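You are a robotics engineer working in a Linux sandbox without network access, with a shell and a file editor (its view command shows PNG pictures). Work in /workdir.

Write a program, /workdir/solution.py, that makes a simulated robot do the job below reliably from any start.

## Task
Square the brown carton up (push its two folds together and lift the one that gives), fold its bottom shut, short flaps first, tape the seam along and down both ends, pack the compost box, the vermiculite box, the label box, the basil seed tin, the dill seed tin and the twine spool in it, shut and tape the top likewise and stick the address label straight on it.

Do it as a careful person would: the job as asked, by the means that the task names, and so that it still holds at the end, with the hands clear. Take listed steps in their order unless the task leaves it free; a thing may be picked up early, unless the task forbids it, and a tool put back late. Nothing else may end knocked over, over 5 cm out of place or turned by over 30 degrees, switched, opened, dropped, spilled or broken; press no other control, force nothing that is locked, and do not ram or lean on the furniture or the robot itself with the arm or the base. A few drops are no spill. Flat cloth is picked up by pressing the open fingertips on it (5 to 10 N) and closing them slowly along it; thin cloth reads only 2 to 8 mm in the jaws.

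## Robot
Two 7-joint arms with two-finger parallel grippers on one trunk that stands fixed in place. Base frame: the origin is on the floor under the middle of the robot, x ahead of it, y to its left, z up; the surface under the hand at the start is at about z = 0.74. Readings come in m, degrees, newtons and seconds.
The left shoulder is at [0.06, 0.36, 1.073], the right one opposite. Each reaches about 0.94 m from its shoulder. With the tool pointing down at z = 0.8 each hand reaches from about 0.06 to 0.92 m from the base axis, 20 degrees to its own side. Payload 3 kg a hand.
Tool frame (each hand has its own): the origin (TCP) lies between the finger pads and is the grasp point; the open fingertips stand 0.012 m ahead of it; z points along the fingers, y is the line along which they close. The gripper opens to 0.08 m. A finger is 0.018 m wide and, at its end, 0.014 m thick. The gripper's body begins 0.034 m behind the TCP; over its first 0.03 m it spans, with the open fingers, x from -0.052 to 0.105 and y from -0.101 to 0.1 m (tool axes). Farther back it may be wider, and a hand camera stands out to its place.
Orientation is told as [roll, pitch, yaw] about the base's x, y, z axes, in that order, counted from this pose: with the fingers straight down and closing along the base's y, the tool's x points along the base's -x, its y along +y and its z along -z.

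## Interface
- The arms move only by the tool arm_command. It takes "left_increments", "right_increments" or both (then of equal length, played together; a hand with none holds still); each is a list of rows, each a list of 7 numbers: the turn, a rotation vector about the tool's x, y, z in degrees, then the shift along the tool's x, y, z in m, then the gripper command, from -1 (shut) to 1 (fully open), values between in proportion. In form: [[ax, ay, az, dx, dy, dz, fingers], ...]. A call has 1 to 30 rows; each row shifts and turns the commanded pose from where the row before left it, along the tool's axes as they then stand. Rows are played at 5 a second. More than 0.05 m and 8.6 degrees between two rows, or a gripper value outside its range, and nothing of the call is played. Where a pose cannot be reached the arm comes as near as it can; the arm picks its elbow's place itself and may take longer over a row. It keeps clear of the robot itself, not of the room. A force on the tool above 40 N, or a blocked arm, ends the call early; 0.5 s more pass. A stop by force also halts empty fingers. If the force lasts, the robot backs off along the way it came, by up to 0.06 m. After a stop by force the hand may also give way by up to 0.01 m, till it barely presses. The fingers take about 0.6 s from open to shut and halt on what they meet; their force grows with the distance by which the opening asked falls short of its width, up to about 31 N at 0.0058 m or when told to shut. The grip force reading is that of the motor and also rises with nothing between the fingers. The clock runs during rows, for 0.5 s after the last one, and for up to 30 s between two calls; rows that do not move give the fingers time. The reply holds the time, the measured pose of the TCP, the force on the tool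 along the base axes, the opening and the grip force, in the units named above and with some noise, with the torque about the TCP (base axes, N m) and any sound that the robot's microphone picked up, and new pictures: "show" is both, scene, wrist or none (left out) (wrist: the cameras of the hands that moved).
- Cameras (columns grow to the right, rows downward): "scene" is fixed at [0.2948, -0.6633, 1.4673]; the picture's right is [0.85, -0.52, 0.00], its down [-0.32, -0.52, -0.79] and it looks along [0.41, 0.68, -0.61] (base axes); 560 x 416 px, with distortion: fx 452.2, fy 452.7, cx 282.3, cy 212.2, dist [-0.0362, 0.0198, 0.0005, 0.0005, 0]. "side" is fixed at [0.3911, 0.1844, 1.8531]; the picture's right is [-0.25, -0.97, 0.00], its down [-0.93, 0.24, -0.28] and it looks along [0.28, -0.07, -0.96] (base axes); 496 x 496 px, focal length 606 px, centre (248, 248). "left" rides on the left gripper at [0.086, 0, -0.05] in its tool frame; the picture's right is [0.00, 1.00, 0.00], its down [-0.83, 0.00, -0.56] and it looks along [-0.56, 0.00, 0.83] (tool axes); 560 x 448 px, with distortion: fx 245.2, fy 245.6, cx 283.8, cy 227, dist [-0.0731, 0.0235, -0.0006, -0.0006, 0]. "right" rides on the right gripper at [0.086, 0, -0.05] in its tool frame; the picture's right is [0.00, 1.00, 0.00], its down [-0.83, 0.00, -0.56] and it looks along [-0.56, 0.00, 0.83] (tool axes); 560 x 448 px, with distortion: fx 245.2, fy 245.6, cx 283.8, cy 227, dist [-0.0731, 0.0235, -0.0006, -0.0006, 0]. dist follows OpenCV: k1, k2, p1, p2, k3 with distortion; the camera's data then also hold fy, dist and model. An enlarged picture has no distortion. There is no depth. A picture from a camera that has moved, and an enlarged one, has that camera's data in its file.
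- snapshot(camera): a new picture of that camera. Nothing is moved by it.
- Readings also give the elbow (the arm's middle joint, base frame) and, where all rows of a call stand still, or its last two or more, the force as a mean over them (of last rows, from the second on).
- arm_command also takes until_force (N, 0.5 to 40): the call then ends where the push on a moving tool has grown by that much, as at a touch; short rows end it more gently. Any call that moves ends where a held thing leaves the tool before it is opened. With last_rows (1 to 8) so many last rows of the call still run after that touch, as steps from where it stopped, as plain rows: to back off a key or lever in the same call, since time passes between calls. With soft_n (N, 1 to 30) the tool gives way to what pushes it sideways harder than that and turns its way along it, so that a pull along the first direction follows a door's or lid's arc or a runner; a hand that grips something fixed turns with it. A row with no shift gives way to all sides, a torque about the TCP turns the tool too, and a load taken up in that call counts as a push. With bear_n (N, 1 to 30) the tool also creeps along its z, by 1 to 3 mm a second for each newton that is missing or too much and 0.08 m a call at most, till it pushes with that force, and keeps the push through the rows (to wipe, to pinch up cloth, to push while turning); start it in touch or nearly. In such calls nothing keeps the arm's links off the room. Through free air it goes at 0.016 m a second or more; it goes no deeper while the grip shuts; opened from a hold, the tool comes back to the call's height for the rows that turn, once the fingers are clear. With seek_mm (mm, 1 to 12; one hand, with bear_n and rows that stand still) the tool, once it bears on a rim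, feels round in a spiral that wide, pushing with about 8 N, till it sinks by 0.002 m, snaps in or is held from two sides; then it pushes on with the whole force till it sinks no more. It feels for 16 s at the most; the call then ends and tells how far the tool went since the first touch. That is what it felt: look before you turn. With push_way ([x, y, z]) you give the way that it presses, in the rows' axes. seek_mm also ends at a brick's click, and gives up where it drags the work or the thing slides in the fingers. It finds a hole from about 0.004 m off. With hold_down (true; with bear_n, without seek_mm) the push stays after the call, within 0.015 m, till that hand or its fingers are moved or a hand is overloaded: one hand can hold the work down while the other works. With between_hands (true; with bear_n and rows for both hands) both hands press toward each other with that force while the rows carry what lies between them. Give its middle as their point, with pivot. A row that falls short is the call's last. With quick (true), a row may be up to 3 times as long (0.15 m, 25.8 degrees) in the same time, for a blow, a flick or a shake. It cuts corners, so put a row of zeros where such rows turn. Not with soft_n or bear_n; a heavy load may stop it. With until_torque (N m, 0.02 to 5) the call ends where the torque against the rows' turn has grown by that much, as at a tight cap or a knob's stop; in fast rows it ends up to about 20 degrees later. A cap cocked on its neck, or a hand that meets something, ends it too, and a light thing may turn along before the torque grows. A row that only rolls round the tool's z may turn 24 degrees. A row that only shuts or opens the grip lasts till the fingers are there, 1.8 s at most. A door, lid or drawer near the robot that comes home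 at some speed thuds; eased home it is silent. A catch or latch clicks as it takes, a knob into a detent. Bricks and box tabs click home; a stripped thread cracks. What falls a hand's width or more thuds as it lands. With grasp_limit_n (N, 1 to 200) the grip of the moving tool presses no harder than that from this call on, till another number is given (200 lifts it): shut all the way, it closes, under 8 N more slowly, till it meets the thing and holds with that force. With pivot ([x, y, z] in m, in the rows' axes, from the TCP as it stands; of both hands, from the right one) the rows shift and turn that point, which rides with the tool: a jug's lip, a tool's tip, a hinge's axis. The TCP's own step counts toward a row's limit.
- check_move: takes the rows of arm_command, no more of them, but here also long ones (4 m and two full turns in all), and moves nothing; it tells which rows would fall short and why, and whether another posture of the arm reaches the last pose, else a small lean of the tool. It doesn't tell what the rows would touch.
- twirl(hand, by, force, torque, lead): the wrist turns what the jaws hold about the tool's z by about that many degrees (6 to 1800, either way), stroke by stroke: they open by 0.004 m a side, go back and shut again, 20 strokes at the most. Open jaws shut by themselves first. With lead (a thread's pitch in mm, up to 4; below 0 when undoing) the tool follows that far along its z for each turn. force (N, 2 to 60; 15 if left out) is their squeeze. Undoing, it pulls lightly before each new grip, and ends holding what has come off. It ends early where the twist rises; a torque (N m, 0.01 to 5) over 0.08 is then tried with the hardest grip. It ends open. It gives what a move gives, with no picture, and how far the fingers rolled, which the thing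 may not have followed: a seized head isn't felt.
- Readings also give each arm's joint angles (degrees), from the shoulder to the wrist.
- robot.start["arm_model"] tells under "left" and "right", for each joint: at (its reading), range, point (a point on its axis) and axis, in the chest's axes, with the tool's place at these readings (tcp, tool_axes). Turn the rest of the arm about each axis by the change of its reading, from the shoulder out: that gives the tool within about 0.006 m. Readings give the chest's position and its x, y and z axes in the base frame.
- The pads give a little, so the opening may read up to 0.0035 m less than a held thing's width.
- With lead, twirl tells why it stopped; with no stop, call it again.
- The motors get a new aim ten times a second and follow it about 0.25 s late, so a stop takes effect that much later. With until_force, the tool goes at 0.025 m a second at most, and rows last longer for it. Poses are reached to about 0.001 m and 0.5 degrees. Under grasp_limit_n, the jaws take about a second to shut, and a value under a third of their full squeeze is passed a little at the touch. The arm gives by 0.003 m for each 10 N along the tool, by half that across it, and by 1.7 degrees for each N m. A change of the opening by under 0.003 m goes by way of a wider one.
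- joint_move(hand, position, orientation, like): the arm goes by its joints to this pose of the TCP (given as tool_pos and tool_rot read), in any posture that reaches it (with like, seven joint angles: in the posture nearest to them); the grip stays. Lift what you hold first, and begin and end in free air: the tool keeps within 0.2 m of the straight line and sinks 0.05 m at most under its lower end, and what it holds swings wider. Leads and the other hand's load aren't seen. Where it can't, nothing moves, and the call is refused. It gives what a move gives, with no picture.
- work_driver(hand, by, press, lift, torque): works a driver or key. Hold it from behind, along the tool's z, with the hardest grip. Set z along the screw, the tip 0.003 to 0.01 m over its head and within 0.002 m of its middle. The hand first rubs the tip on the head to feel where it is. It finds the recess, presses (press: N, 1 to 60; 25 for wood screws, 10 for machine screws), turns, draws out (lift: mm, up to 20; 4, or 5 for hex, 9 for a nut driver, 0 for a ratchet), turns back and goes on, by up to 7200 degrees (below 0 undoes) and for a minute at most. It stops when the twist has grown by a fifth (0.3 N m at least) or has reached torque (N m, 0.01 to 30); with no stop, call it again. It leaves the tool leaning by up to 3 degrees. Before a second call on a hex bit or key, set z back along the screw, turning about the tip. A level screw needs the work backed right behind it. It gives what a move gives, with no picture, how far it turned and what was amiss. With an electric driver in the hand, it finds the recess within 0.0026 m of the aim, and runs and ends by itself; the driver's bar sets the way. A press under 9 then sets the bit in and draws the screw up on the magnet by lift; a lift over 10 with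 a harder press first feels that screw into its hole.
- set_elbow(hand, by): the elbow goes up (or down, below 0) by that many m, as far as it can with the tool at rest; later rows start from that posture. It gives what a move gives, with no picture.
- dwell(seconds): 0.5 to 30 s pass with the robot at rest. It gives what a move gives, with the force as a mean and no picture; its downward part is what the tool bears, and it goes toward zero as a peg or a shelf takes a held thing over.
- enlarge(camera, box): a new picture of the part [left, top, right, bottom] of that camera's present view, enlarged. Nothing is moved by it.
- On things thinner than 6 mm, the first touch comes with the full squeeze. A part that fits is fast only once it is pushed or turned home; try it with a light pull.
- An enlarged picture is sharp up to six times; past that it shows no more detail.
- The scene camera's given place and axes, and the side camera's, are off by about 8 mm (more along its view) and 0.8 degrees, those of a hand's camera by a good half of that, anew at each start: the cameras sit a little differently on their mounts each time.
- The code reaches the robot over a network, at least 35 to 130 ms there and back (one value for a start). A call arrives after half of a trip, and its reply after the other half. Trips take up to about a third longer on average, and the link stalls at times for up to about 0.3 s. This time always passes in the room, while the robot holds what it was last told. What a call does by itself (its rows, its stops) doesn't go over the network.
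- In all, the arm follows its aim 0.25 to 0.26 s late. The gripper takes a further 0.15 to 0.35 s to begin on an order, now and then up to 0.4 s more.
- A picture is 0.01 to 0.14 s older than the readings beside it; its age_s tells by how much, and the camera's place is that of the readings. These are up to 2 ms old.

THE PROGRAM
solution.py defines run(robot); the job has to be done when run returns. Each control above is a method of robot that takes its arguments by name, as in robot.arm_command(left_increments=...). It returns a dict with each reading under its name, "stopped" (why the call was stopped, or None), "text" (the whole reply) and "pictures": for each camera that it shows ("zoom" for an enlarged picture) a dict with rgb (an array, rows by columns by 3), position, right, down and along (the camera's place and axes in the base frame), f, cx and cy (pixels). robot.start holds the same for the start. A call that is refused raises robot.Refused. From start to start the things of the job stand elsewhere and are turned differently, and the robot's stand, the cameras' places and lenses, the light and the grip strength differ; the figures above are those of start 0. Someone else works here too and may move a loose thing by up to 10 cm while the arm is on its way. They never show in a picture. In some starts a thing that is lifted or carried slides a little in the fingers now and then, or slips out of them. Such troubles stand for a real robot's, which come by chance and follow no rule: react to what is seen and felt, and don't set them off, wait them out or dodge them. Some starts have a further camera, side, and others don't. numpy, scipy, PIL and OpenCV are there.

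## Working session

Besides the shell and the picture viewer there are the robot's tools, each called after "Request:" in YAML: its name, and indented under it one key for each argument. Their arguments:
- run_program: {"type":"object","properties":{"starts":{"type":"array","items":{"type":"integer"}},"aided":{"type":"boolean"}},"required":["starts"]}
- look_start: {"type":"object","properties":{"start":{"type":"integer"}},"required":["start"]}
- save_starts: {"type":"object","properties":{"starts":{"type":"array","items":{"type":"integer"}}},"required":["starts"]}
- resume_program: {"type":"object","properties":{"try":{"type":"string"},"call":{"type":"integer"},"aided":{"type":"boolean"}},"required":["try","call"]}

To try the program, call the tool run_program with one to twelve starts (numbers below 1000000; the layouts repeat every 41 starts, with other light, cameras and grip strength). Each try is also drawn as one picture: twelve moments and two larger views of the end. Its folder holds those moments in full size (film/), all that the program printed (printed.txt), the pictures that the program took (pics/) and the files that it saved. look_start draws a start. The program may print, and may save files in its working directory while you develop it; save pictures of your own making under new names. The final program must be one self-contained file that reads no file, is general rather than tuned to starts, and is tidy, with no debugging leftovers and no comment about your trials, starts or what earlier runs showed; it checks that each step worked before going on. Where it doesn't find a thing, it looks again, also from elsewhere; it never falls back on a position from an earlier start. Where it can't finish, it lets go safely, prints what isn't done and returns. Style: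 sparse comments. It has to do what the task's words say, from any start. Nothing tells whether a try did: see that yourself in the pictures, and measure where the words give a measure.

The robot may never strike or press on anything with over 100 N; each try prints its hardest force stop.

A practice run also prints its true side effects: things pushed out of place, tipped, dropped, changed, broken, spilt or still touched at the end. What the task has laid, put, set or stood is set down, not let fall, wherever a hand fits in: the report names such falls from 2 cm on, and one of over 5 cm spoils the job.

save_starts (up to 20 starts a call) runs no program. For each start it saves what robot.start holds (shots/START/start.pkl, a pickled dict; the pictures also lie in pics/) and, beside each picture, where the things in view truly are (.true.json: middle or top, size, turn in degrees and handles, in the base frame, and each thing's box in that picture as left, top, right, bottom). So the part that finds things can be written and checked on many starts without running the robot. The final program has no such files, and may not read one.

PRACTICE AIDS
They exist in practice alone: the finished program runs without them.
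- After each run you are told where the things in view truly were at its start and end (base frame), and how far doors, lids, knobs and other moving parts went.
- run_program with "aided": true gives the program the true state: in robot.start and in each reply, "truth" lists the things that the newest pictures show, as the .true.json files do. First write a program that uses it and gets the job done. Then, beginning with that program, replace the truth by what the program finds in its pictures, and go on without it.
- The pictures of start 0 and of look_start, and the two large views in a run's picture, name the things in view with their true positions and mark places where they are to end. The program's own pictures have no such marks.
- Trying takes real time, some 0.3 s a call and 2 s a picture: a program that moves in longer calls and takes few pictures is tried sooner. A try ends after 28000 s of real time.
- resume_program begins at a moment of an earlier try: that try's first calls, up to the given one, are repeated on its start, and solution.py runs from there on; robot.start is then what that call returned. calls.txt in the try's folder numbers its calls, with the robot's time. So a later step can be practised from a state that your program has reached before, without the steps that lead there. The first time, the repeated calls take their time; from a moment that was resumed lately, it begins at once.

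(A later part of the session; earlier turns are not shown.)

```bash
        eye = level(SHOULDER[hand] + out * min(0.58, dist(level(place - SHOULDER[hand], 0)) - 0.1), height)
        return looking(eye, level(place, TABLE), np.cross(Z, out))

    def locate(self, thing, hand, views=None):
        """Finds a thing again: in the given pictures, else from above its last place, else from all round."""
        def spot(views, near):
            return (follow(thing, views) and (near is not None or not thing.sided)
                    or find(thing, views, self.table, near, self.others(thing)))

        if views and spot(views, thing.pose):
            return
        if spot(self.look({hand: self.overhead(hand, thing.centre(), 1.14)}), thing.pose):
            return
        if not any(spot(self.scan(poses), None) for poses in SURVEYS):
            raise Failed(f'the {thing.name} is not to be found')

    def measure(self, hands=HANDS):
        """Looks at the carton from both sides; returns its middle, its axis and its cross axis."""
        box = self.flat if self.carton.pose is None else self.carton
        middle = box.centre(0 if box is self.flat else box.middle)
        views = self.look({h: (*looking(level(middle + 0.29 * SIDE[h] * Y, max(1.14, middle[2] + 0.33)),
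                                        middle + 0.05 * Z, SIDE[h] * X), OPEN) for h in hands})
        if not (follow(box, views) or find(box, views, self.table, box.pose, self.others(box))):
            raise Failed('the carton is not as it should be')
        return box.centre(middle[2] - TABLE), box.axis(), np.cross(Z, box.axis())

    # ------------------------------------------------------------ handling things

    def grasps(self, thing, packing=False):
        return [GUN_GRASP] if thing is self.gun else good_grasps(thing, packing)

    def take(self, thing, hand, grasp):
        """Grips and lifts a thing; False if it is no longer where the grasp was planned for."""
        arms, planned = self.arms, thing.pose
        pose = hand_pose(planned, grasp)
        lift = (0.07 if thing is not self.gun else 0.1) - grasp.spot[2]
        arms.travel({hand: shifted(pose, lift * Z)}, self.height(), hold=1)
        self.locate(thing, hand, [self.view(hand)])
        if dist(thing.pose[:2], planned[:2]) > 0.012 or thing.period and abs(wrap(thing.pose[2] - planned[2])) > 10:
            return False
        pose = hand_pose(thing.pose, grasp)
        arms.travel({hand: shifted(pose, (lift - 0.015) * Z)}, min(self.height(), arms.aim[hand][0][2] - 0.03))
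        if not arms.move(hand, pose, until_force=6):
            arms.grip(hand, SHUT)
            if -0.007 < arms.gap(hand) - grasp.width < 0.003:
                arms.shift(hand, 0.02 * Z, 0.07 * Z, step=0.025)
                return True
            arms.grip(hand, grasp.opening)
        arms.shift(hand, 0.07 * Z, step=0.025)
        return False

    def set_down(self, thing, hand, grasp, place):
        arms = self.arms
        p, R, opening = hand_pose(place, grasp)
        arms.travel({hand: (p + 0.06 * Z, R)}, self.height())
        arms.move(hand, (p + 0.022 * Z, R), step=0.02)
        arms.move(hand, (p - 0.006 * Z, R), step=0.004, until_force=2.5)
        arms.grip(hand, opening, 3)
        arms.shift(hand, 0.02 * Z, 0.08 * Z)
        thing.pose = place

    def free_place(self, thing, hand, grasp, near, zones, spacing):
        """The pose nearest to the given one in which the thing keeps off the zones and other things."""
        others = self.others(thing)
        shapes, obstacles = [t.footprint() for t in others], walls(others)
        spins = range(0, 360, 30) if thing.period else (0,)
        places = [near + (x, y, spin) for x in np.arange(-30, 31) * 0.015 for y in np.arange(-36, 37) * 0.015 for spin in spins]
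        places.sort(key=lambda p: dist(p[:2], near[:2]) + abs(wrap(p[2] - near[2])) / 1000)
        points = np.array(places)
        inside = (depth_in(self.table, points) > 0.02) & (np.max([depth_in(s, points) for s in zones + shapes], 0) < 0)
        for place in points[inside]:
            shape = thing.footprint(place)
            if (all(apart(shape, zone) > 0.015 for zone in zones) and all(apart(shape, s) > spacing for s in shapes)
                    and depth_in(self.table, shape).min() > (0 if thing is self.gun else 0.04)
                    and best_grasp(place, [grasp], obstacles, [hand])
                    and (thing is self.gun or best_grasp(place, self.grasps(thing, True), obstacles))):
                return place
        raise Failed(f'there is no free place for the {thing.name}')

    def put_aside(self, thing):
        choice = best_grasp(thing.pose, self.grasps(thing), walls(self.others(thing)))
        if choice is None:
            raise Failed(f'no hand gets at the {thing.name}')
        hand, grasp = choice
        self.make_way(hand)
        if self.take(thing, hand, grasp):
            self.set_down(thing, hand, grasp, self.free_place(thing, hand, grasp, thing.pose, self.zones, 0.035))

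    def make_way(self, hand):
        if self.arms.place(OTHER[hand])[1] * SIDE[hand] > -0.35:
            self.rest(OTHER[hand])

    def clear_zones(self):
        for _ in range(14):
            blocking = [t for t in self.others() if (t is self.gun or t in self.goods)
                        and min(apart(zone, t.footprint()) for zone in self.zones) < 0.01]
            if not blocking:
                return
            reachable = [t for t in blocking if best_grasp(t.pose, self.grasps(t), walls(self.others(t)))]
            self.put_aside((reachable or blocking)[0])
        raise Failed('the work place could not be cleared')

    # ------------------------------------------------------------ squaring

    def bring_flat(self):
        """Slides the flat carton, under the fingertips of both hands, to where there is room to open it."""
        arms, flat = self.arms, self.flat
        for _ in range(RETRIES + 1):
            self.stand, goal, lag, self.zones = plan_work(flat, [self.gun] + self.goods, [self.label, self.leaflet], self.table)
            self.clear_zones()
            planned, sign = flat.pose, {h: np.sign(d @ heading(goal[2])) for h, d in facing(heading(goal[2])).items()}

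            def over(pose, hand, z):
                out = sign[hand] * heading(pose[2])
                return level(pose, z) + 0.12 * out, leaning(out, 0), 0.06

            views = self.look({h: over(flat.pose, h, TABLE + 0.12) for h in HANDS})
            self.locate(flat, 'left', views)
            if dist(flat.pose[:2], planned[:2]) > 0.015 or abs(wrap(flat.pose[2] - planned[2])) > 6:
                continue
            arms.travel({h: over(flat.pose, h, TABLE + 0.036) for h in HANDS}, min(arms.place(h)[2] for h in HANDS) - 0.01)
            for hand in HANDS:
                arms.shift(hand, -0.022 * Z, until_force=4)
            z = {h: arms.place(h)[2] - 0.003 for h in HANDS}
            arms.go({h: [over(flat.pose, h, z[h])] for h in HANDS}, hold=1)
            arms.go({h: [over(p, h, z[h]) for p in drag_path(flat.pose, goal, lag)] for h in HANDS}, step=0.02, sweep=5)
            arms.go({h: arms.by(h, 0.02 * Z, 0.11 * Z) for h in HANDS}, hold=1)
            flat.pose = goal
            self.locate(flat, 'left', [self.view(h) for h in HANDS])
            if dist(flat.pose[:2], goal[:2]) < 0.02 and abs(wrap(flat.pose[2] - goal[2])) < 8:
                return
        raise Failed('the flat carton did not slide to the work place')

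    def wall_pusher(self, crease, u):
        """The pose of the hand that raises the end wall, by that wall's angle."""
        near = min((np.cross(Z, u), np.cross(u, Z)), key=lambda v: v[0])

        def pose(angle):
            squeeze = np.interp(angle, (2.3, 3, 5, 10, 20, 40, 75), (0.004, 0.008, 0.011, 0.011, 0.008, 0.003, 0))
            lean = np.interp(angle, (10, 55, 68, 95, 110), (20, 20, 7, 7, 0))
            z, across = -Z * cos(lean) - u * sin(lean), u * cos(lean) - Z * sin(lean)
            fold = crease + 0.1495 * (cos(angle) * u + sin(angle) * Z)
            if angle < 68:
                inset = np.interp(angle, (10, 30), (0, 0.003))
                p = fold + (CARD * sin(angle) - squeeze) * u - 0.02 * across - (TIP - inset) * z
            else:
                sink = np.interp(angle, (70, 85, 100, 120), (0, 0.003, 0.003, 0.0005))
                p = fold + (CARD - squeeze - 0.04 * cos(lean)) * u + (CARD - sink) * Z + 0.02 * across - TIP * z
            return p, frame(z, near), 0.04

        return pose

    def square_up(self):
        """One hand stops the lower fold; the other pushes the fold that gives and lifts it past upright."""
        arms, c, u = self.arms, self.flat.centre(), self.flat.axis()
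        still = 'left' if u[1] < 0 else 'right'
        mover = OTHER[still]
        push = self.wall_pusher(c + 0.0295 * u + CARD * Z, u)
        stop = inner_tip_at(c - 0.192 * u + CARD * Z, leaning(-u, 8), 0.06)
        beside = shifted(push(2.3), 0.017 * u - 0.0005 * Z)
        arms.travel({still: shifted(stop, 0.03 * Z), mover: shifted(beside, 0.03 * Z)}, TABLE + 0.1)
        arms.go({still: [shifted(stop, 0.008 * Z)], mover: [beside]}, step=0.012)
        for hand, pose, low in ((still, stop, 0.001), (mover, beside, 0.0042)):
            if not arms.move(hand, shifted(pose, -(low + 0.005) * Z), step=0.002, until_force=2.5):
                raise Failed('the table was not felt')
            felt = arms.place(hand)[2] - (pose[0][2] - low)
            if abs(felt) > 0.005:
                raise Failed('a finger met something beside the carton')
            arms.mount[hand][8] += felt
            arms.resync(hand)
        arms.go({still: [stop, shifted(stop, 0.01 * u)], mover: [beside]})
        if not arms.move(mover, shifted(beside, -0.026 * u), until_force=4):
            raise Failed('the fold was not felt')
        corner = arms.place(still) + arms.axes(still) @ vec(-0.009, 0, TIP)
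        crease = level(corner + 0.2095 * u, TABLE + CARD)
        push = self.wall_pusher(crease, u)

        def stopping(angle):
            lean = np.interp(angle, (30, 60), (8, 28))
            z = max(CARD, 0.018 * sin(lean) + 0.0012)
            back = np.interp(angle, (0, 30, 60, 75), (0, -0.001, 0, -0.0015))
            if angle > 70:
                back = min(back, ((z + 0.0644) * cos(angle) - CARD) / sin(angle) - 0.0126)
            return inner_tip_at(level(corner + back * u, TABLE + z), leaning(-u, lean))

        for angles in ((2.3, 3, 5, 7, 10), range(13, 41, 3), range(43, 65, 3), range(66, 93, 2)):
            arms.go({still: [stopping(a) for a in angles], mover: [push(a) for a in angles]}, hold=2)
        arms.shift(still, -0.02 * u + 0.003 * Z, -0.06 * u + 0.06 * Z, -0.14 * u + 0.16 * Z)
        self.carton.expect(crease - 0.105 * u, bearing(u), HALF_WIDTH)
        self.overbend(mover, push, u, 133)
        for extra in range(1, RETRIES + 1):
            middle, u, _ = self.measure()
            if self.carton.pose[3] < 9:
                self.front = np.cross(Z, u)
                return
            push, wall = self.wall_pusher(level(middle + 0.105 * u, TABLE + CARD), u), 90 - self.carton.pose[3]
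            arms.travel({mover: shifted(push(wall), 0.04 * Z + 0.004 * u)}, self.height())
            arms.move(mover, shifted(push(wall), 0.004 * u), *map(push, steps(wall, 92, 3)), step=0.01)
            self.overbend(mover, push, u, 133 + 3 * extra)
        raise Failed('the carton does not stay square')

    def overbend(self, hand, push, u, angle):
        self.arms.move(hand, *map(push, steps(94, angle, 3)))
        self.arms.wait(7)
        self.arms.move(hand, *map(push, steps(angle - 3, 90, -3)), hold=2)
        self.arms.shift(hand, 0.01 * Z + 0.003 * u, step=0.005)
        self.arms.shift(hand, 0.05 * Z + 0.04 * u)

    # ------------------------------------------------------------ turning the carton

    def tumble(self, angle, ahead, touch, lead):
        """Lifts the carton between both hands, turns it a quarter about its length and stands it at the work place."""
        arms, carton = self.arms, self.carton
        start, below = carton.centre(carton.middle), carton.middle
        spin = wrap(self.stand[2] - carton.pose[2], 180)
        u = heading(self.stand[2] - spin)
        touch = touch[0] * np.cross(Z, u) + touch[1] * Z

        def pose(hand, t, gap, lift=0.015):
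            whole = turn(Z, spin * t) @ turn(u, angle * t)
            out, up, lean = -SIDE[hand] * u, turn(u, -angle * lead[hand]) @ Z, 20 if hand == 'left' else 45
            middle = level(start + (self.stand - start) * t, TABLE + below * cos(90 * t) + ahead * sin(90 * t) + lift)
            R = whole @ frame(-up * cos(lean) - out * sin(lean), out)
            return inner_tip_at(middle + whole @ (touch + out * (HALF_LENGTH + gap)), R, 0.02)

        times = np.linspace(0, 1, 17)
        arms.go({h: [(*arms.aim[h], 0.02)] for h in HANDS})
        for h in HANDS:
            arms.steer(h, [pose(h, 0, 0.04, 0.1)], [pose(h, 0, 0.03, 0)] + [pose(h, t, 0) for t in times])
        arms.go({h: [pose(h, 0, 0.03, 0.02), pose(h, 0, 0.015, 0)] for h in HANDS})
        gap = -0.002
        for _ in range(4):
            arms.go({h: [pose(h, 0, gap, 0)] for h in HANDS}, step=0.006, hold=2)
            squeeze = (arms.force('right') - arms.force('left')) @ u / 2
            if squeeze > 6.5 or gap < -0.008:
                break
            gap -= min(0.003, (8.5 - squeeze) / 2400)
        if squeeze < 4:
            arms.go({h: [pose(h, 0, 0.03, 0), pose(h, 0, 0.04, 0.12)] for h in HANDS})
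            raise Failed('the carton was not between the hands')
        arms.go({h: [pose(h, t, gap) for t in times] for h in HANDS}, step=0.02)
        arms.go({h: [pose(h, 1, gap, 0), pose(h, 1, 0.01, 0)] for h in HANDS}, step=0.004)
        arms.go({h: [pose(h, 1, 0.03, 0), pose(h, 1, 0.03, 0.12)] for h in HANDS})
        carton.expect(self.stand, self.stand[2], ahead)

    def stand_up(self):
        """Stands the open carton on its top flaps."""
        if self.carton.axis()[1] < 0:
            self.tumble(-90, LONG_HINGE + FLAP, (-0.015, 0.053), {'left': 0.3, 'right': 0.3})
        else:
            self.tumble(90, LONG_HINGE + FLAP, (0.015, 0.053), {'left': 0.5, 'right': 0.6})
        self.measure()

    def turn_over(self):
        lead = {'left': 0.5, 'right': 0.6}
        self.tumble(90, HALF_WIDTH, (0.053, 0.025), lead)
        self.tumble(90, HALF_HEIGHT, (0.015, 0.053), lead)
        self.measure()

    # ------------------------------------------------------------ flaps

    def frame(self):
        return self.carton.centre(self.carton.middle), self.carton.axis(), np.cross(Z, self.carton.axis())

    def splay(self, angle):
        """Bends both long flaps outward, out of the hands' way."""
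        arms, (middle, _, w) = self.arms, self.frame()
        out = facing(w)

        def pose(h, a):
            return on_flap(middle + LONG_HINGE * Z + 0.075 * out[h], out[h], a, 0.055, 22, inside=True)

        arms.travel({h: shifted(pose(h, 10), 0.07 * Z + 0.05 * out[h]) for h in HANDS}, self.height())
        arms.go({h: [shifted(pose(h, 10), 0.04 * Z), pose(h, 10)] for h in HANDS}, step=0.025)
        arms.go({h: [pose(h, a) for a in steps(0, angle, -5)] for h in HANDS}, hold=4)
        arms.go({h: [pose(h, a) for a in range(angle, -20, 10)] + [shifted(pose(h, -25), 0.05 * Z)] for h in HANDS})
        self.carton.pose[6:] = 0.7 * angle + 16

    def fold_pair(self, long, start, end, lean, radius):
        arms, (middle, u, w) = self.arms, self.frame()
        out = facing(w if long else u)
        hinge = {h: middle + (LONG_HINGE * Z + 0.075 * out[h] if long else SHORT_HINGE * Z + 0.105 * out[h]) for h in HANDS}

        def pose(h, a):
            return folding(hinge[h], out[h], a, radius, lean)

        def above(h, a, off):
            return (level(pose(h, a)[0] + off * out[h], hinge[h][2] + 0.13), *pose(h, a)[1:])

        arms.travel({h: above(h, start, 0.01) for h in HANDS}, self.height())
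        arms.go({h: [shifted(pose(h, start), 0.01 * out[h])] for h in HANDS}, step=0.025)
        arms.go({h: [pose(h, a) for a in steps(start, end, 6)] for h in HANDS}, hold=5)
        arms.go({h: [pose(h, a) for a in np.arange(end, 59, -8)] + [above(h, 60, 0.06)] for h in HANDS})

    def shut_bottom(self):
        self.splay(-70)
        self.measure()
        self.fold_pair(False, -10, 154, 18, 0.034)
        self.carton.pose[4:6] = 86
        self.measure()
        self.fold_pair(True, -60, 98, 35, 0.04)
        self.carton.pose[6:] = 49
        middle, u, _ = self.measure()
        R, spot = leaning(-u, 30), middle + HALF_HEIGHT * Z - 0.075 * u
        self.arms.travel({'left': outer_tip_at(spot + 0.09 * Z, R, OPEN)}, self.height())
        self.arms.move('left', outer_tip_at(spot + 0.05 * Z, R), outer_tip_at(spot + 0.002 * Z, R), step=0.008)
        self.hold_flaps(spot, R, 14)
        self.carton.pose[6:] = 90

    def hold_flaps(self, spot, R, force):
        self.arms.press('left', outer_tip_at(spot - 0.002 * Z, R), force, 8, hold_down=True)
        lowest = self.arms.place('left') + self.arms.axes('left') @ vec(0.009, 0, TIP)
        if not -0.012 < lowest[2] - spot[2] < 0.005:
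            raise Failed('the flaps do not lie flat')

    def shut_top(self):
        """The short flaps spring back over the goods, so one hand holds while the other folds."""
        arms = self.arms
        self.measure()
        self.fold_pair(False, -8, 106, 18, 0.045)
        self.carton.pose[4:6] = 55
        middle, u, w = self.measure()
        out, rim, top = facing(w), middle + LONG_HINGE * Z, middle + HALF_HEIGHT * Z

        def pose(h, a):
            return folding(rim + 0.075 * out[h] + (0.06 if h == 'right' else -0.02) * u, out[h], a, 0.04, 35)

        def fold(h):
            p, R, gap = pose(h, -82)
            arms.fly({h: [(level(p + 0.02 * out[h], rim[2] + 0.13), R, gap), (p + 0.015 * out[h], R)]})
            arms.move(h, *[pose(h, a) for a in steps(-82, 97, 6)], hold=2)

        holding = inner_tip_at(rim + 0.045 * w + 0.006 * Z, leaning(w, 25), OPEN)
        arms.travel({'left': shifted(holding, 0.07 * Z)}, self.height())
        arms.move('left', holding, step=0.01, hold=1)
        fold('right')
        arms.move('left', shifted(holding, 0.054 * Z + 0.02 * w), shifted(holding, 0.094 * Z + 0.08 * w))
        fold('left')
        arms.move('left', *[pose('left', a) for a in range(90, 10, -8)], shifted(pose('left', 18), 0.06 * Z + 0.03 * w))
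        R, spot = leaning(-u, 30), top - 0.075 * u
        arms.fly({'left': [outer_tip_at(spot + 0.045 * w + 0.11 * Z, R, OPEN)]})
        arms.move('left', *[outer_tip_at(spot + side * w + up * Z, R) for side, up in
                            ((0.045, 0.048), (-0.005, 0.048), (-0.005, 0.02), (0, 0.002))], step=0.01)
        self.hold_flaps(spot, R, 14)
        arms.shift('right', 0.03 * Z, 0.15 * Z + 0.1 * u)
        self.carton.pose[4:] = 90

    # ------------------------------------------------------------ tape

    def tape(self):
        """Runs the tape up one end, along the seam and down the other end, while the left hand holds the flaps."""
        arms, gun = self.arms, self.gun
        middle, u, w = self.measure(['right'])
        for _ in range(RETRIES + 1):
            if self.take(gun, 'right', GUN_GRASP):
                break
        else:
            raise Failed('the tape gun could not be gripped')
        arms.shift('right', 0.16 * Z)
        top = middle + HALF_HEIGHT * Z
        first, last = top + HALF_LENGTH * u, top - HALF_LENGTH * u

        def at(edge, ahead, up, tilt):
            return gun_pose(edge - ahead * u + up * Z, -u, tilt)

        arms.steer('right', [at(first, -0.08, 0.06, -15)],
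                   [at(first, -0.03, -0.05, -15), at(first, -0.012, 0.012, -15), at(first, 0.07, 0.012, -10),
                    at(first, 0.14, 0.012, 15), at(last, 0, 0.012, 40), at(last, 0.012, 0, 60),
                    at(last, 0.012, -0.05, 60), at(last, 0.012, -0.06, 40)], -85)
        arms.move('right', at(first, -0.028, -0.05, -15), step=0.02, hold=2)
        if not arms.move('right', at(first, 0.01, -0.05, -15), step=0.002, until_force=1.5):
            raise Failed('the roller did not meet the carton')
        felt = ((arms.aim['right'][0] - at(first, -0.012, -0.05, -15)[0]) @ u) * u
        first, last = first + felt, last + felt
        arms.move('right', at(first, -0.006, -0.05, -15), step=0.003, hold=3)
        arms.move('right', at(first, -0.006, -0.006, -15), step=0.005, hold=2)
        arms.move('right', *[at(first, ahead, up, -15) for ahead, up in
                             ((-0.009, 0.002), (-0.009, 0.009), (-0.005, 0.015), (0.002, 0.015), (0.005, 0.0105))], step=0.004)
        arms.press('right', arms.aim['right'], 6, 3)
        arms.press('right', shifted(arms.aim['right'], -0.06 * u), 6, 2, step=0.004)

        R, spot = leaning(w, 35), top + 0.066 * w
        arms.shift('left', 0.02 * Z, step=0.005)
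        arms.move('left', *arms.by('left', 0.06 * Z - 0.05 * u),
                  (outer_tip_at(spot + 0.06 * Z + 0.08 * w - 0.15 * u, R)[0], leaning(unit(w - u), 35)),
                  outer_tip_at(spot + 0.05 * Z + 0.04 * w, R), outer_tip_at(spot + 0.006 * Z, R))
        self.hold_flaps(spot, R, 16)
        tilt = -15
        for ahead, next_tilt in ((0.09, -8), (0.12, 2), (0.15, 14), (0.18, 26), (0.21, 38)):
            up = arms.place('right')[2] - at(first, 0, 0, tilt)[0][2]
            tilt = next_tilt
            arms.press('right', at(first, ahead, up, tilt), 6, 3, step=0.006, sweep=2)
        arms.move('right', *[at(last, *p) for p in ((0.002, 0.011, 45), (0.008, 0.008, 52), (0.0115, 0.001, 60),
                                                    (0.0105, -0.008, 65), (0.008, -0.012, 65), (0.007, -0.03, 65),
                                                    (0.007, -0.058, 65))], step=0.004, sweep=2, hold=2)
        for ahead, tilt in ((0.0125, 55), (0.013, 45), (0.0125, 41), (0.014, 37)):
            arms.move('right', at(last, ahead, -0.058, tilt), step=0.006, sweep=2, hold=2)
            if 'snap' in arms.heard:
                break
        arms.move('right', at(last, 0.035, -0.055, 41), step=0.01)
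        arms.shift('left', 0.03 * Z, step=0.01)
        arms.shift('left', 0.12 * Z + 0.06 * w)
        self.rest('left')
        arms.move('right', at(last, 0.035, 0.03, 41), gun_pose(top + 0.07 * Z - 0.03 * w, -u, 10), step=0.03)

        place = gun.pose
        if self.carton.middle == HALF_HEIGHT:
            place = self.free_place(gun, 'right', GUN_GRASP, self.gun_home, [self.carton.footprint()], 0)
        down = hand_pose(place, GUN_GRASP)[:2]
        arms.steer('right', [at(first, -0.1, 0.1, -10), shifted(down, 0.28 * Z)], [down], 0)
        self.set_down(gun, 'right', GUN_GRASP, place)
        self.rest('right')
        self.measure()

    # ------------------------------------------------------------ packing

    def open_top(self):
        self.splay(-135)
        self.measure()

    def pack(self):
        for good in self.goods:
            for _ in range(2 * RETRIES):
                if good not in self.packed:
                    self.pack_one(good)
            if good not in self.packed:
                raise Failed(f'the {good.name} could not be packed')

    def pack_one(self, good):
        arms = self.arms
        choice = best_grasp(good.pose, self.grasps(good, True), walls(self.others(good)))
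        if choice is None:
            self.put_aside(good)
            return
        hand, grasp = choice
        self.make_way(hand)
        if not self.take(good, hand, grasp):
            return
        middle, u, w = self.frame()
        spot, R = middle + good.slot[0] * u + good.slot[1] * w, leaning(-np.sign(good.slot[0]) * u, 0)
        rim = middle[2] + LONG_HINGE
        arms.travel({hand: (level(spot, self.height()), R)}, self.height())
        arms.move(hand, (level(spot, rim), R), step=0.03)
        arms.move(hand, (level(spot, rim - 0.045), R), step=0.004, until_force=4)
        arms.grip(hand, grasp.width + 0.006)
        arms.move(hand, (level(spot, self.height()), R))
        self.packed.append(good)

    # ------------------------------------------------------------ label

    def stick_label(self):
        """Peels the label off by its overhanging end, lowers it onto the front flap and presses it down."""
        arms, label = self.arms, self.label
        middle, u, w = self.frame()
        spot = middle + (HALF_HEIGHT - 0.0005) * Z + 0.036 * np.sign(self.front @ w) * w
        self.rest('left')

        def end(ahead, up):
            return pinching(label.centre(0.08 + up) + (ahead - 0.043) * label.axis(), label.axis(), 45)

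        arms.travel({'right': (*end(-0.05, 0.06), 0.03)}, self.height(), hold=1)
        self.locate(label, 'right', [self.view('right')])
        arms.travel({'right': end(-0.04, 0.002)}, arms.place('right')[2] - 0.01)
        arms.move('right', end(0, 0.002), step=0.01, hold=1)
        arms.move('right', (*end(0, -0.003), SHUT), hold=5)
        arms.move('right', end(0, 0.01), end(0.005, 0.035), end(0.01, 0.065), end(0, 0.105), end(-0.04, 0.145), step=0.01)

        def lowering(angle):
            dip = max(angle, 45)
            free = 0.105 * (1 - math.radians(dip - angle) ** 2 / 10)
            return pinching(spot - 0.057 * u + free * (cos(angle) * u + sin(angle) * Z), -u, dip)

        R = leaning(-u, 25)
        arms.fly({'right': [pinching(spot - 0.057 * u + 0.14 * Z, -u, 90)]}, hold=4)
        arms.move('right', shifted(lowering(75), 0.02 * Z), step=0.01, hold=2)
        arms.move('right', lowering(75), step=0.004, hold=2)
        arms.move('right', *map(lowering, steps(70, 14, -5)), hold=2)
        arms.travel({'left': outer_tip_at(spot - 0.04 * u + 0.05 * Z, R, 0.03)}, self.height())
        arms.move('left', outer_tip_at(spot - 0.04 * u + 0.008 * Z, R), step=0.02)
        arms.move('left', outer_tip_at(spot - 0.04 * u - 0.003 * Z, R), step=0.004, hold=2)
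        arms.grip('right', 0.012, 5)
        arms.shift('right', 0.04 * u, step=0.004)
        arms.shift('right', 0.1 * Z + 0.08 * u)
        for ahead in (0.047, 0.025, 0.005, -0.015, -0.035, -0.05):
            arms.move('left', *arms.by('left', 0.015 * Z), outer_tip_at(spot - ahead * u + 0.01 * Z, R))
            arms.move('left', outer_tip_at(spot - ahead * u - 0.003 * Z, R), step=0.005, hold=2)
        arms.shift('left', 0.03 * Z)
        self.measure()

    def steps(self):
        return [('find the things', self.survey), ('make room', self.bring_flat), ('square the carton', self.square_up),
                ('stand it on end', self.stand_up), ('shut its bottom', self.shut_bottom), ('tape its bottom', self.tape),
                ('turn it over', self.turn_over), ('open its top', self.open_top), ('pack the goods', self.pack),
                ('shut its top', self.shut_top), ('tape its top', self.tape), ('stick the label on', self.stick_label)]


def run(robot):
    job = Job(robot)
    for name, step in job.steps():
        step()
E
cat > src/z_dev.py <<'E'


# ==== development harness (not part of the final program)
import pickle, traceback, time as _time, os
_log = open('log.txt', 'w')
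def log(*a):
    print(*[np.round(x, 4).tolist() if isinstance(x, np.ndarray) else round(float(x), 4) if isinstance(x, float) else x for x in a], file=_log, flush=True)
class Spy:
    def __init__(s, r, n): s.r = r; s.n = n; s.start = r.start; s.Refused = r.Refused; s.T = {}; s.note(r.start); s.pics = []
    def note(s, out):
        for x in out.get('truth') or []: s.T[x['name']] = dict(x, n=s.n)
    def __getattr__(s, k):
        def call(**kw):
            fr = [f for f in traceback.extract_stack()[:-1] if f.filename == __file__ or f.filename.endswith('solution.py')]
            where = '>'.join(f'{f.name}:{f.lineno}' for f in fr if f.name not in ('run', 'call', 'go', 'move', 'shift', 'fly', 'view', 'look', '<listcomp>', 'wrapped'))[-70:]
            try: out = getattr(s.r, k)(**kw)
            except s.r.Refused as e:
                log('   REFUSED', where, k, str(e)[:160]); raise
            s.n += 1; s.note(out)
            extra = [x for x in out['text'].split('\n') if not any(x.startswith(p) for p in ('t:', 'left_', 'right_', 'stops so far', 'chest', 'right joints', 'left joints'))]
            if k == 'snapshot':
                s.pics.append((s.n, kw['camera'], out['pictures'][kw['camera']], out.get('truth'), out[kw['camera'] + '_finger_gap']))
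                log(s.n, out['t'], where, 'PIC', kw['camera']); return out
            hs = [h for h in HANDS if h + '_increments' in kw or kw.get('hand') == h] or HANDS
            log(s.n, out['t'], where, *[f"|{h[0]} {np.round(out[h + '_tool_pos'], 3).tolist()} F{out[h + '_contact_force']} g{out[h + '_finger_gap']:.3f} q{np.round(out[h + '_joint angles']).astype(int).tolist()}".replace(', ', ',') for h in hs], *(['\n      !', str(extra)[:260]] if extra else []))
            return out
        return call
def true_pose(th, T):
    n = {'flat carton': 'brown carton', 'tape gun': 'red tape gun', 'carton': 'brown carton'}.get(th.name, th.name)
    if n not in T or th.pose is None: return ''
    x = T[n]; c = np.array(x['centre'][:2]); y = x['yaw']
    if th.name == 'flat carton': c = c + .075 * heading(y)[:2]
    if th.name == 'carton' and th.middle != HALF_WIDTH:
        w = heading(y + 90)[:2]; c = c + .07675 * w * np.sign((th.pose[:2] - c) @ w)
    if n == 'red tape gun': y += 180; c = c - .139 * heading(y)[:2] + .0515 * heading(y + 90)[:2]
    if n == 'address label': y += 90
    fl = ' '.join(sorted(''.join(w[0] for w in k.split()[2:]) + f"={v['now']:.0f}" for k, v in T.items() if 'now' in v and th.name == 'carton' and v['n'] >= x['n'] - 1))
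    return f"err(mm,deg) {np.round((th.pose[:2] - c) * 1e3, 1).tolist()} {wrap(th.pose[2] - y, 180):.1f} tilt {x.get('tilt')} age {SPY.n - x['n']} {fl}"
def _wrap(fn):
    def wrapped(thing, views, *a, **k):
        ok = fn(thing, views, *a, **k)
        log('   ', fn.__name__, thing.name, ok, thing.pose if thing.pose is not None else None, np.array(agreement(thing, views)).round(2) if thing.pose is not None else '', true_pose(thing, SPY.T))
        SPY.fits.append((SPY.n, len(views), thing.name, ok, thing.pose, getattr(thing, 'middle', None)))
        return ok
    return wrapped
follow, find = _wrap(follow), _wrap(find)
def run(robot):
    global SPY
    k0, state = 0, None
    if RESUME:
        n0, k0, state = pickle.load(open(RESUME, 'rb'))
    SPY = Spy(robot, n0 if RESUME else 0); SPY.__dict__['fits'] = []
    job = Job(SPY)
    if state:
        arms = state.pop('arms'); job.arms.__dict__.update(arms)
        for t in [job.flat, job.gun, job.label, job.leaflet, job.carton] + job.goods: t.__dict__.update(state['things'][t.name])
        job.__dict__.update(state['job']); job.packed = [g for g in job.goods if g.name in state['packed']]
    try:
        for k, (name, step) in enumerate(job.steps()):
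            if k < k0: continue
            things = [job.flat, job.gun, job.label, job.leaflet, job.carton] + job.goods
            pickle.dump((SPY.n, k, dict(arms={a: v for a, v in job.arms.__dict__.items() if a not in ('robot', 'last')},
                things={t.name: {a: v for a, v in t.__dict__.items() if a in ('pose', 'middle', 'face', 'size', 'parts', 'hold')} for t in things}, packed=[g.name for g in job.packed],
                job={a: v for a, v in job.__dict__.items() if a not in ('arms', 'flat', 'gun', 'label', 'leaflet', 'carton', 'goods', 'packed')})), open(f'state{k}.pkl', 'wb'))
            if k > LAST: break
            log('=====', k, name, 'call', SPY.n); t0 = _time.process_time()
            job.attempt(step) if hasattr(job, 'attempt') else step()
            log('      cpu', round(_time.process_time() - t0, 1))
            if k == 0: log('   mounts', *[m * 1e3 for m in job.arms.mount.values()], *[f'\n      {t.name} {np.round(t.pose, 3).tolist()} {true_pose(t, SPY.T)}' for t in job.others()])
        else:
            if hasattr(job, 'finish'): job.finish()
    except Exception as e:
        log('FAILED', traceback.format_exc()[-700:]); print('FAILED', name, repr(e))
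        for h in HANDS: SPY.snapshot(camera=h)
    pickle.dump((SPY.pics, SPY.fits, job.arms.mount), open('pics.pkl', 'wb'))
E
cat > tools/build.py <<'E'
import sys,glob,pickle
# build.py final | build.py LAST [RUN STEP]
src=''.join(open(f).read() for f in sorted(glob.glob('/workdir/src/[a-y]_*.py')))
if sys.argv[1]!='final':
    res=None
    if len(sys.argv)>2:
        res=glob.glob(f'/workdir/runs/{sys.argv[2]}')[0]+f'/state{sys.argv[3]}.pkl'; print('resume at call',pickle.load(open(res,'rb'))[0])
    src+=open('/workdir/src/z_dev.py').read()+f'LAST={sys.argv[1]}\nRESUME={res!r}\n'
compile(src,'solution.py','exec'); open('/workdir/solution.py','w').write(src); print(src.count('\n'),'lines')
E
cat > tmp/pl.py <<'E'
import sys,glob,time; sys.path.insert(0,'/workdir/tools')
from vt import *
exec(open('/workdir/src/e_plan.py').read()+open('/workdir/src/f_job.py').read())
for s in (2,4,6,9,10,11):
    M,vs,ths,T=survey(s); j=Job.__new__(Job); j.flat,j.gun,j.label,j.leaflet=ths[:4]; j.goods=ths[4:]; j.carton=Carton(); j.packed=[]
    B=bare_cells(vs); j.table=B[hull(B),:2]; t0=time.time()
    st,goal,lag,z=plan_work(j.flat,[j.gun]+j.goods,[j.label,j.leaflet],j.table); print(s,j.flat.pose,st,goal,lag,round(time.time()-t0,1),[round(min(apart(q,t.footprint()) for q in z),3) for t in(j.label,j.leaflet)])
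    for t in [j.gun]+j.goods:
        t0=time.time(); c=best_grasp(t.pose,j.grasps(t,True),walls(j.others(t)))
        if min(apart(q,t.footprint()) for q in z)<.01 or not c:
            h,g=best_grasp(t.pose,j.grasps(t),walls(j.others(t))); p=j.free_place(t,h,g,t.pose,z,.035); print('   ',t.name,t.pose,'pack ok' if c else 'NO PACK GRASP',h,g.bearing,g.pitch,'->',p,round(time.time()-t0,1)); t.pose=p
E
python3 tmp/pl.py | grep -v marks
```

```text
2 [  0.41   0.07 165.86] [  0.46  -0.04 -55.  ] [  0.47  -0.02 120.  ] 1 0.5 [np.float64(0.031), np.float64(0.116)]
    tape gun [  0.58  -0.54 107.39] pack ok right 180 25 -> [  0.58  -0.54 167.39] 0.5
4 [  0.4   -0.   188.49] [  0.46  -0.04 -55.  ] [  0.47  -0.02 -90.  ] 0.6 0.4 [np.float64(0.16), np.float64(0.13)]
    tape gun [ 0.46 -0.54 84.52] pack ok right 180 25 -> [  0.46  -0.54 414.52] 0.3
    label box [ 0.78  0.15 -3.76] NO PACK GRASP left 180 0 -> [ 0.76  0.13 26.24] 0.4
    basil seed tin [  0.5    0.23 -17.46] pack ok left 120 0 -> [  0.5    0.33 -17.46] 0.4
6 [  0.58   0.09 280.02] [  0.46  -0.04 -55.  ] [  0.47  -0.02 -75.  ] 1 0.2 [np.float64(0.019), np.float64(0.062)]
    tape gun [ 0.49 -0.51 87.76] pack ok right 180 25 -> [  0.47  -0.52 417.76] 0.3
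9 [  0.58   0.05 163.33] [  0.46  -0.04 -55.  ] [  0.47  -0.02 120.  ] 1 0.3 [np.float64(0.033), np.float64(0.02)]
    tape gun [ 0.49 -0.44 97.18] pack ok right 180 25 -> [  0.46  -0.44 397.18] 0.4
10 [  0.48  -0.2  196.16] [  0.46  -0.04 -55.  ] [  0.47  -0.02 120.  ] 1 0.4 [np.float64(0.184), np.float64(0.079)]
    compost box [ 0.63  0.09 70.64] pack ok left 0 0 -> [ 0.64  0.09 70.64] 0.4
    vermiculite box [  0.47   0.16 167.86] pack ok left 0 0 -> [  0.55   0.22 167.86] 0.5
    label box [  0.71   0.18 173.58] NO PACK GRASP left 0 0 -> [  0.69   0.18 173.58] 0.6
11 [  0.52  -0.04 301.46] [  0.46  -0.04 -55.  ] [  0.42  -0.02 -60.  ] 1 0.4 [np.float64(0.145), np.float64(0.079)]Traceback (most recent call last):
  File "/workdir/tmp/pl.py", line 11, in <module>
    h,g=best_grasp(t.pose,j.grasps(t),walls(j.others(t))); p=j.free_place(t,h,g,t.pose,z,.035); print('   ',t.name,t.pose,'pack ok' if c else 'NO PACK GRASP',h,g.bearing,g.pitch,'->',p,round(time.time()-t0,1)); t.pose=p
    ^^^
TypeError: cannot unpack non-iterable NoneType object
```

```bash
cd /workdir; ls; ls src tools tmp; wc -l src/*
```

```text
exp.py
lib0.py
log.txt
pics
runs
shots
solution.py
src
start0
tmp
tools
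src:
a_geom.py
b_arm.py
c_see.py
d_things.py
e_plan.py
f_job.py
z_dev.py

tmp:
a.png
b.png
col.py
dbg.py
dim.py
dim2.py
dim3.py
exp_label.py
exp_pack.py
exp_tape2.py
exp_top.py
lay.py
lays.py
m.py
pl.py
x.py
zone.py

tools:
aik.py
build.py
cam.py
kin.py
mont.py
summ.py
sv.py
vt.py
   71 src/a_geom.py
  266 src/b_arm.py
  324 src/c_see.py
  114 src/d_things.py
   98 src/e_plan.py
  622 src/f_job.py
   75 src/z_dev.py
 1570 total
```

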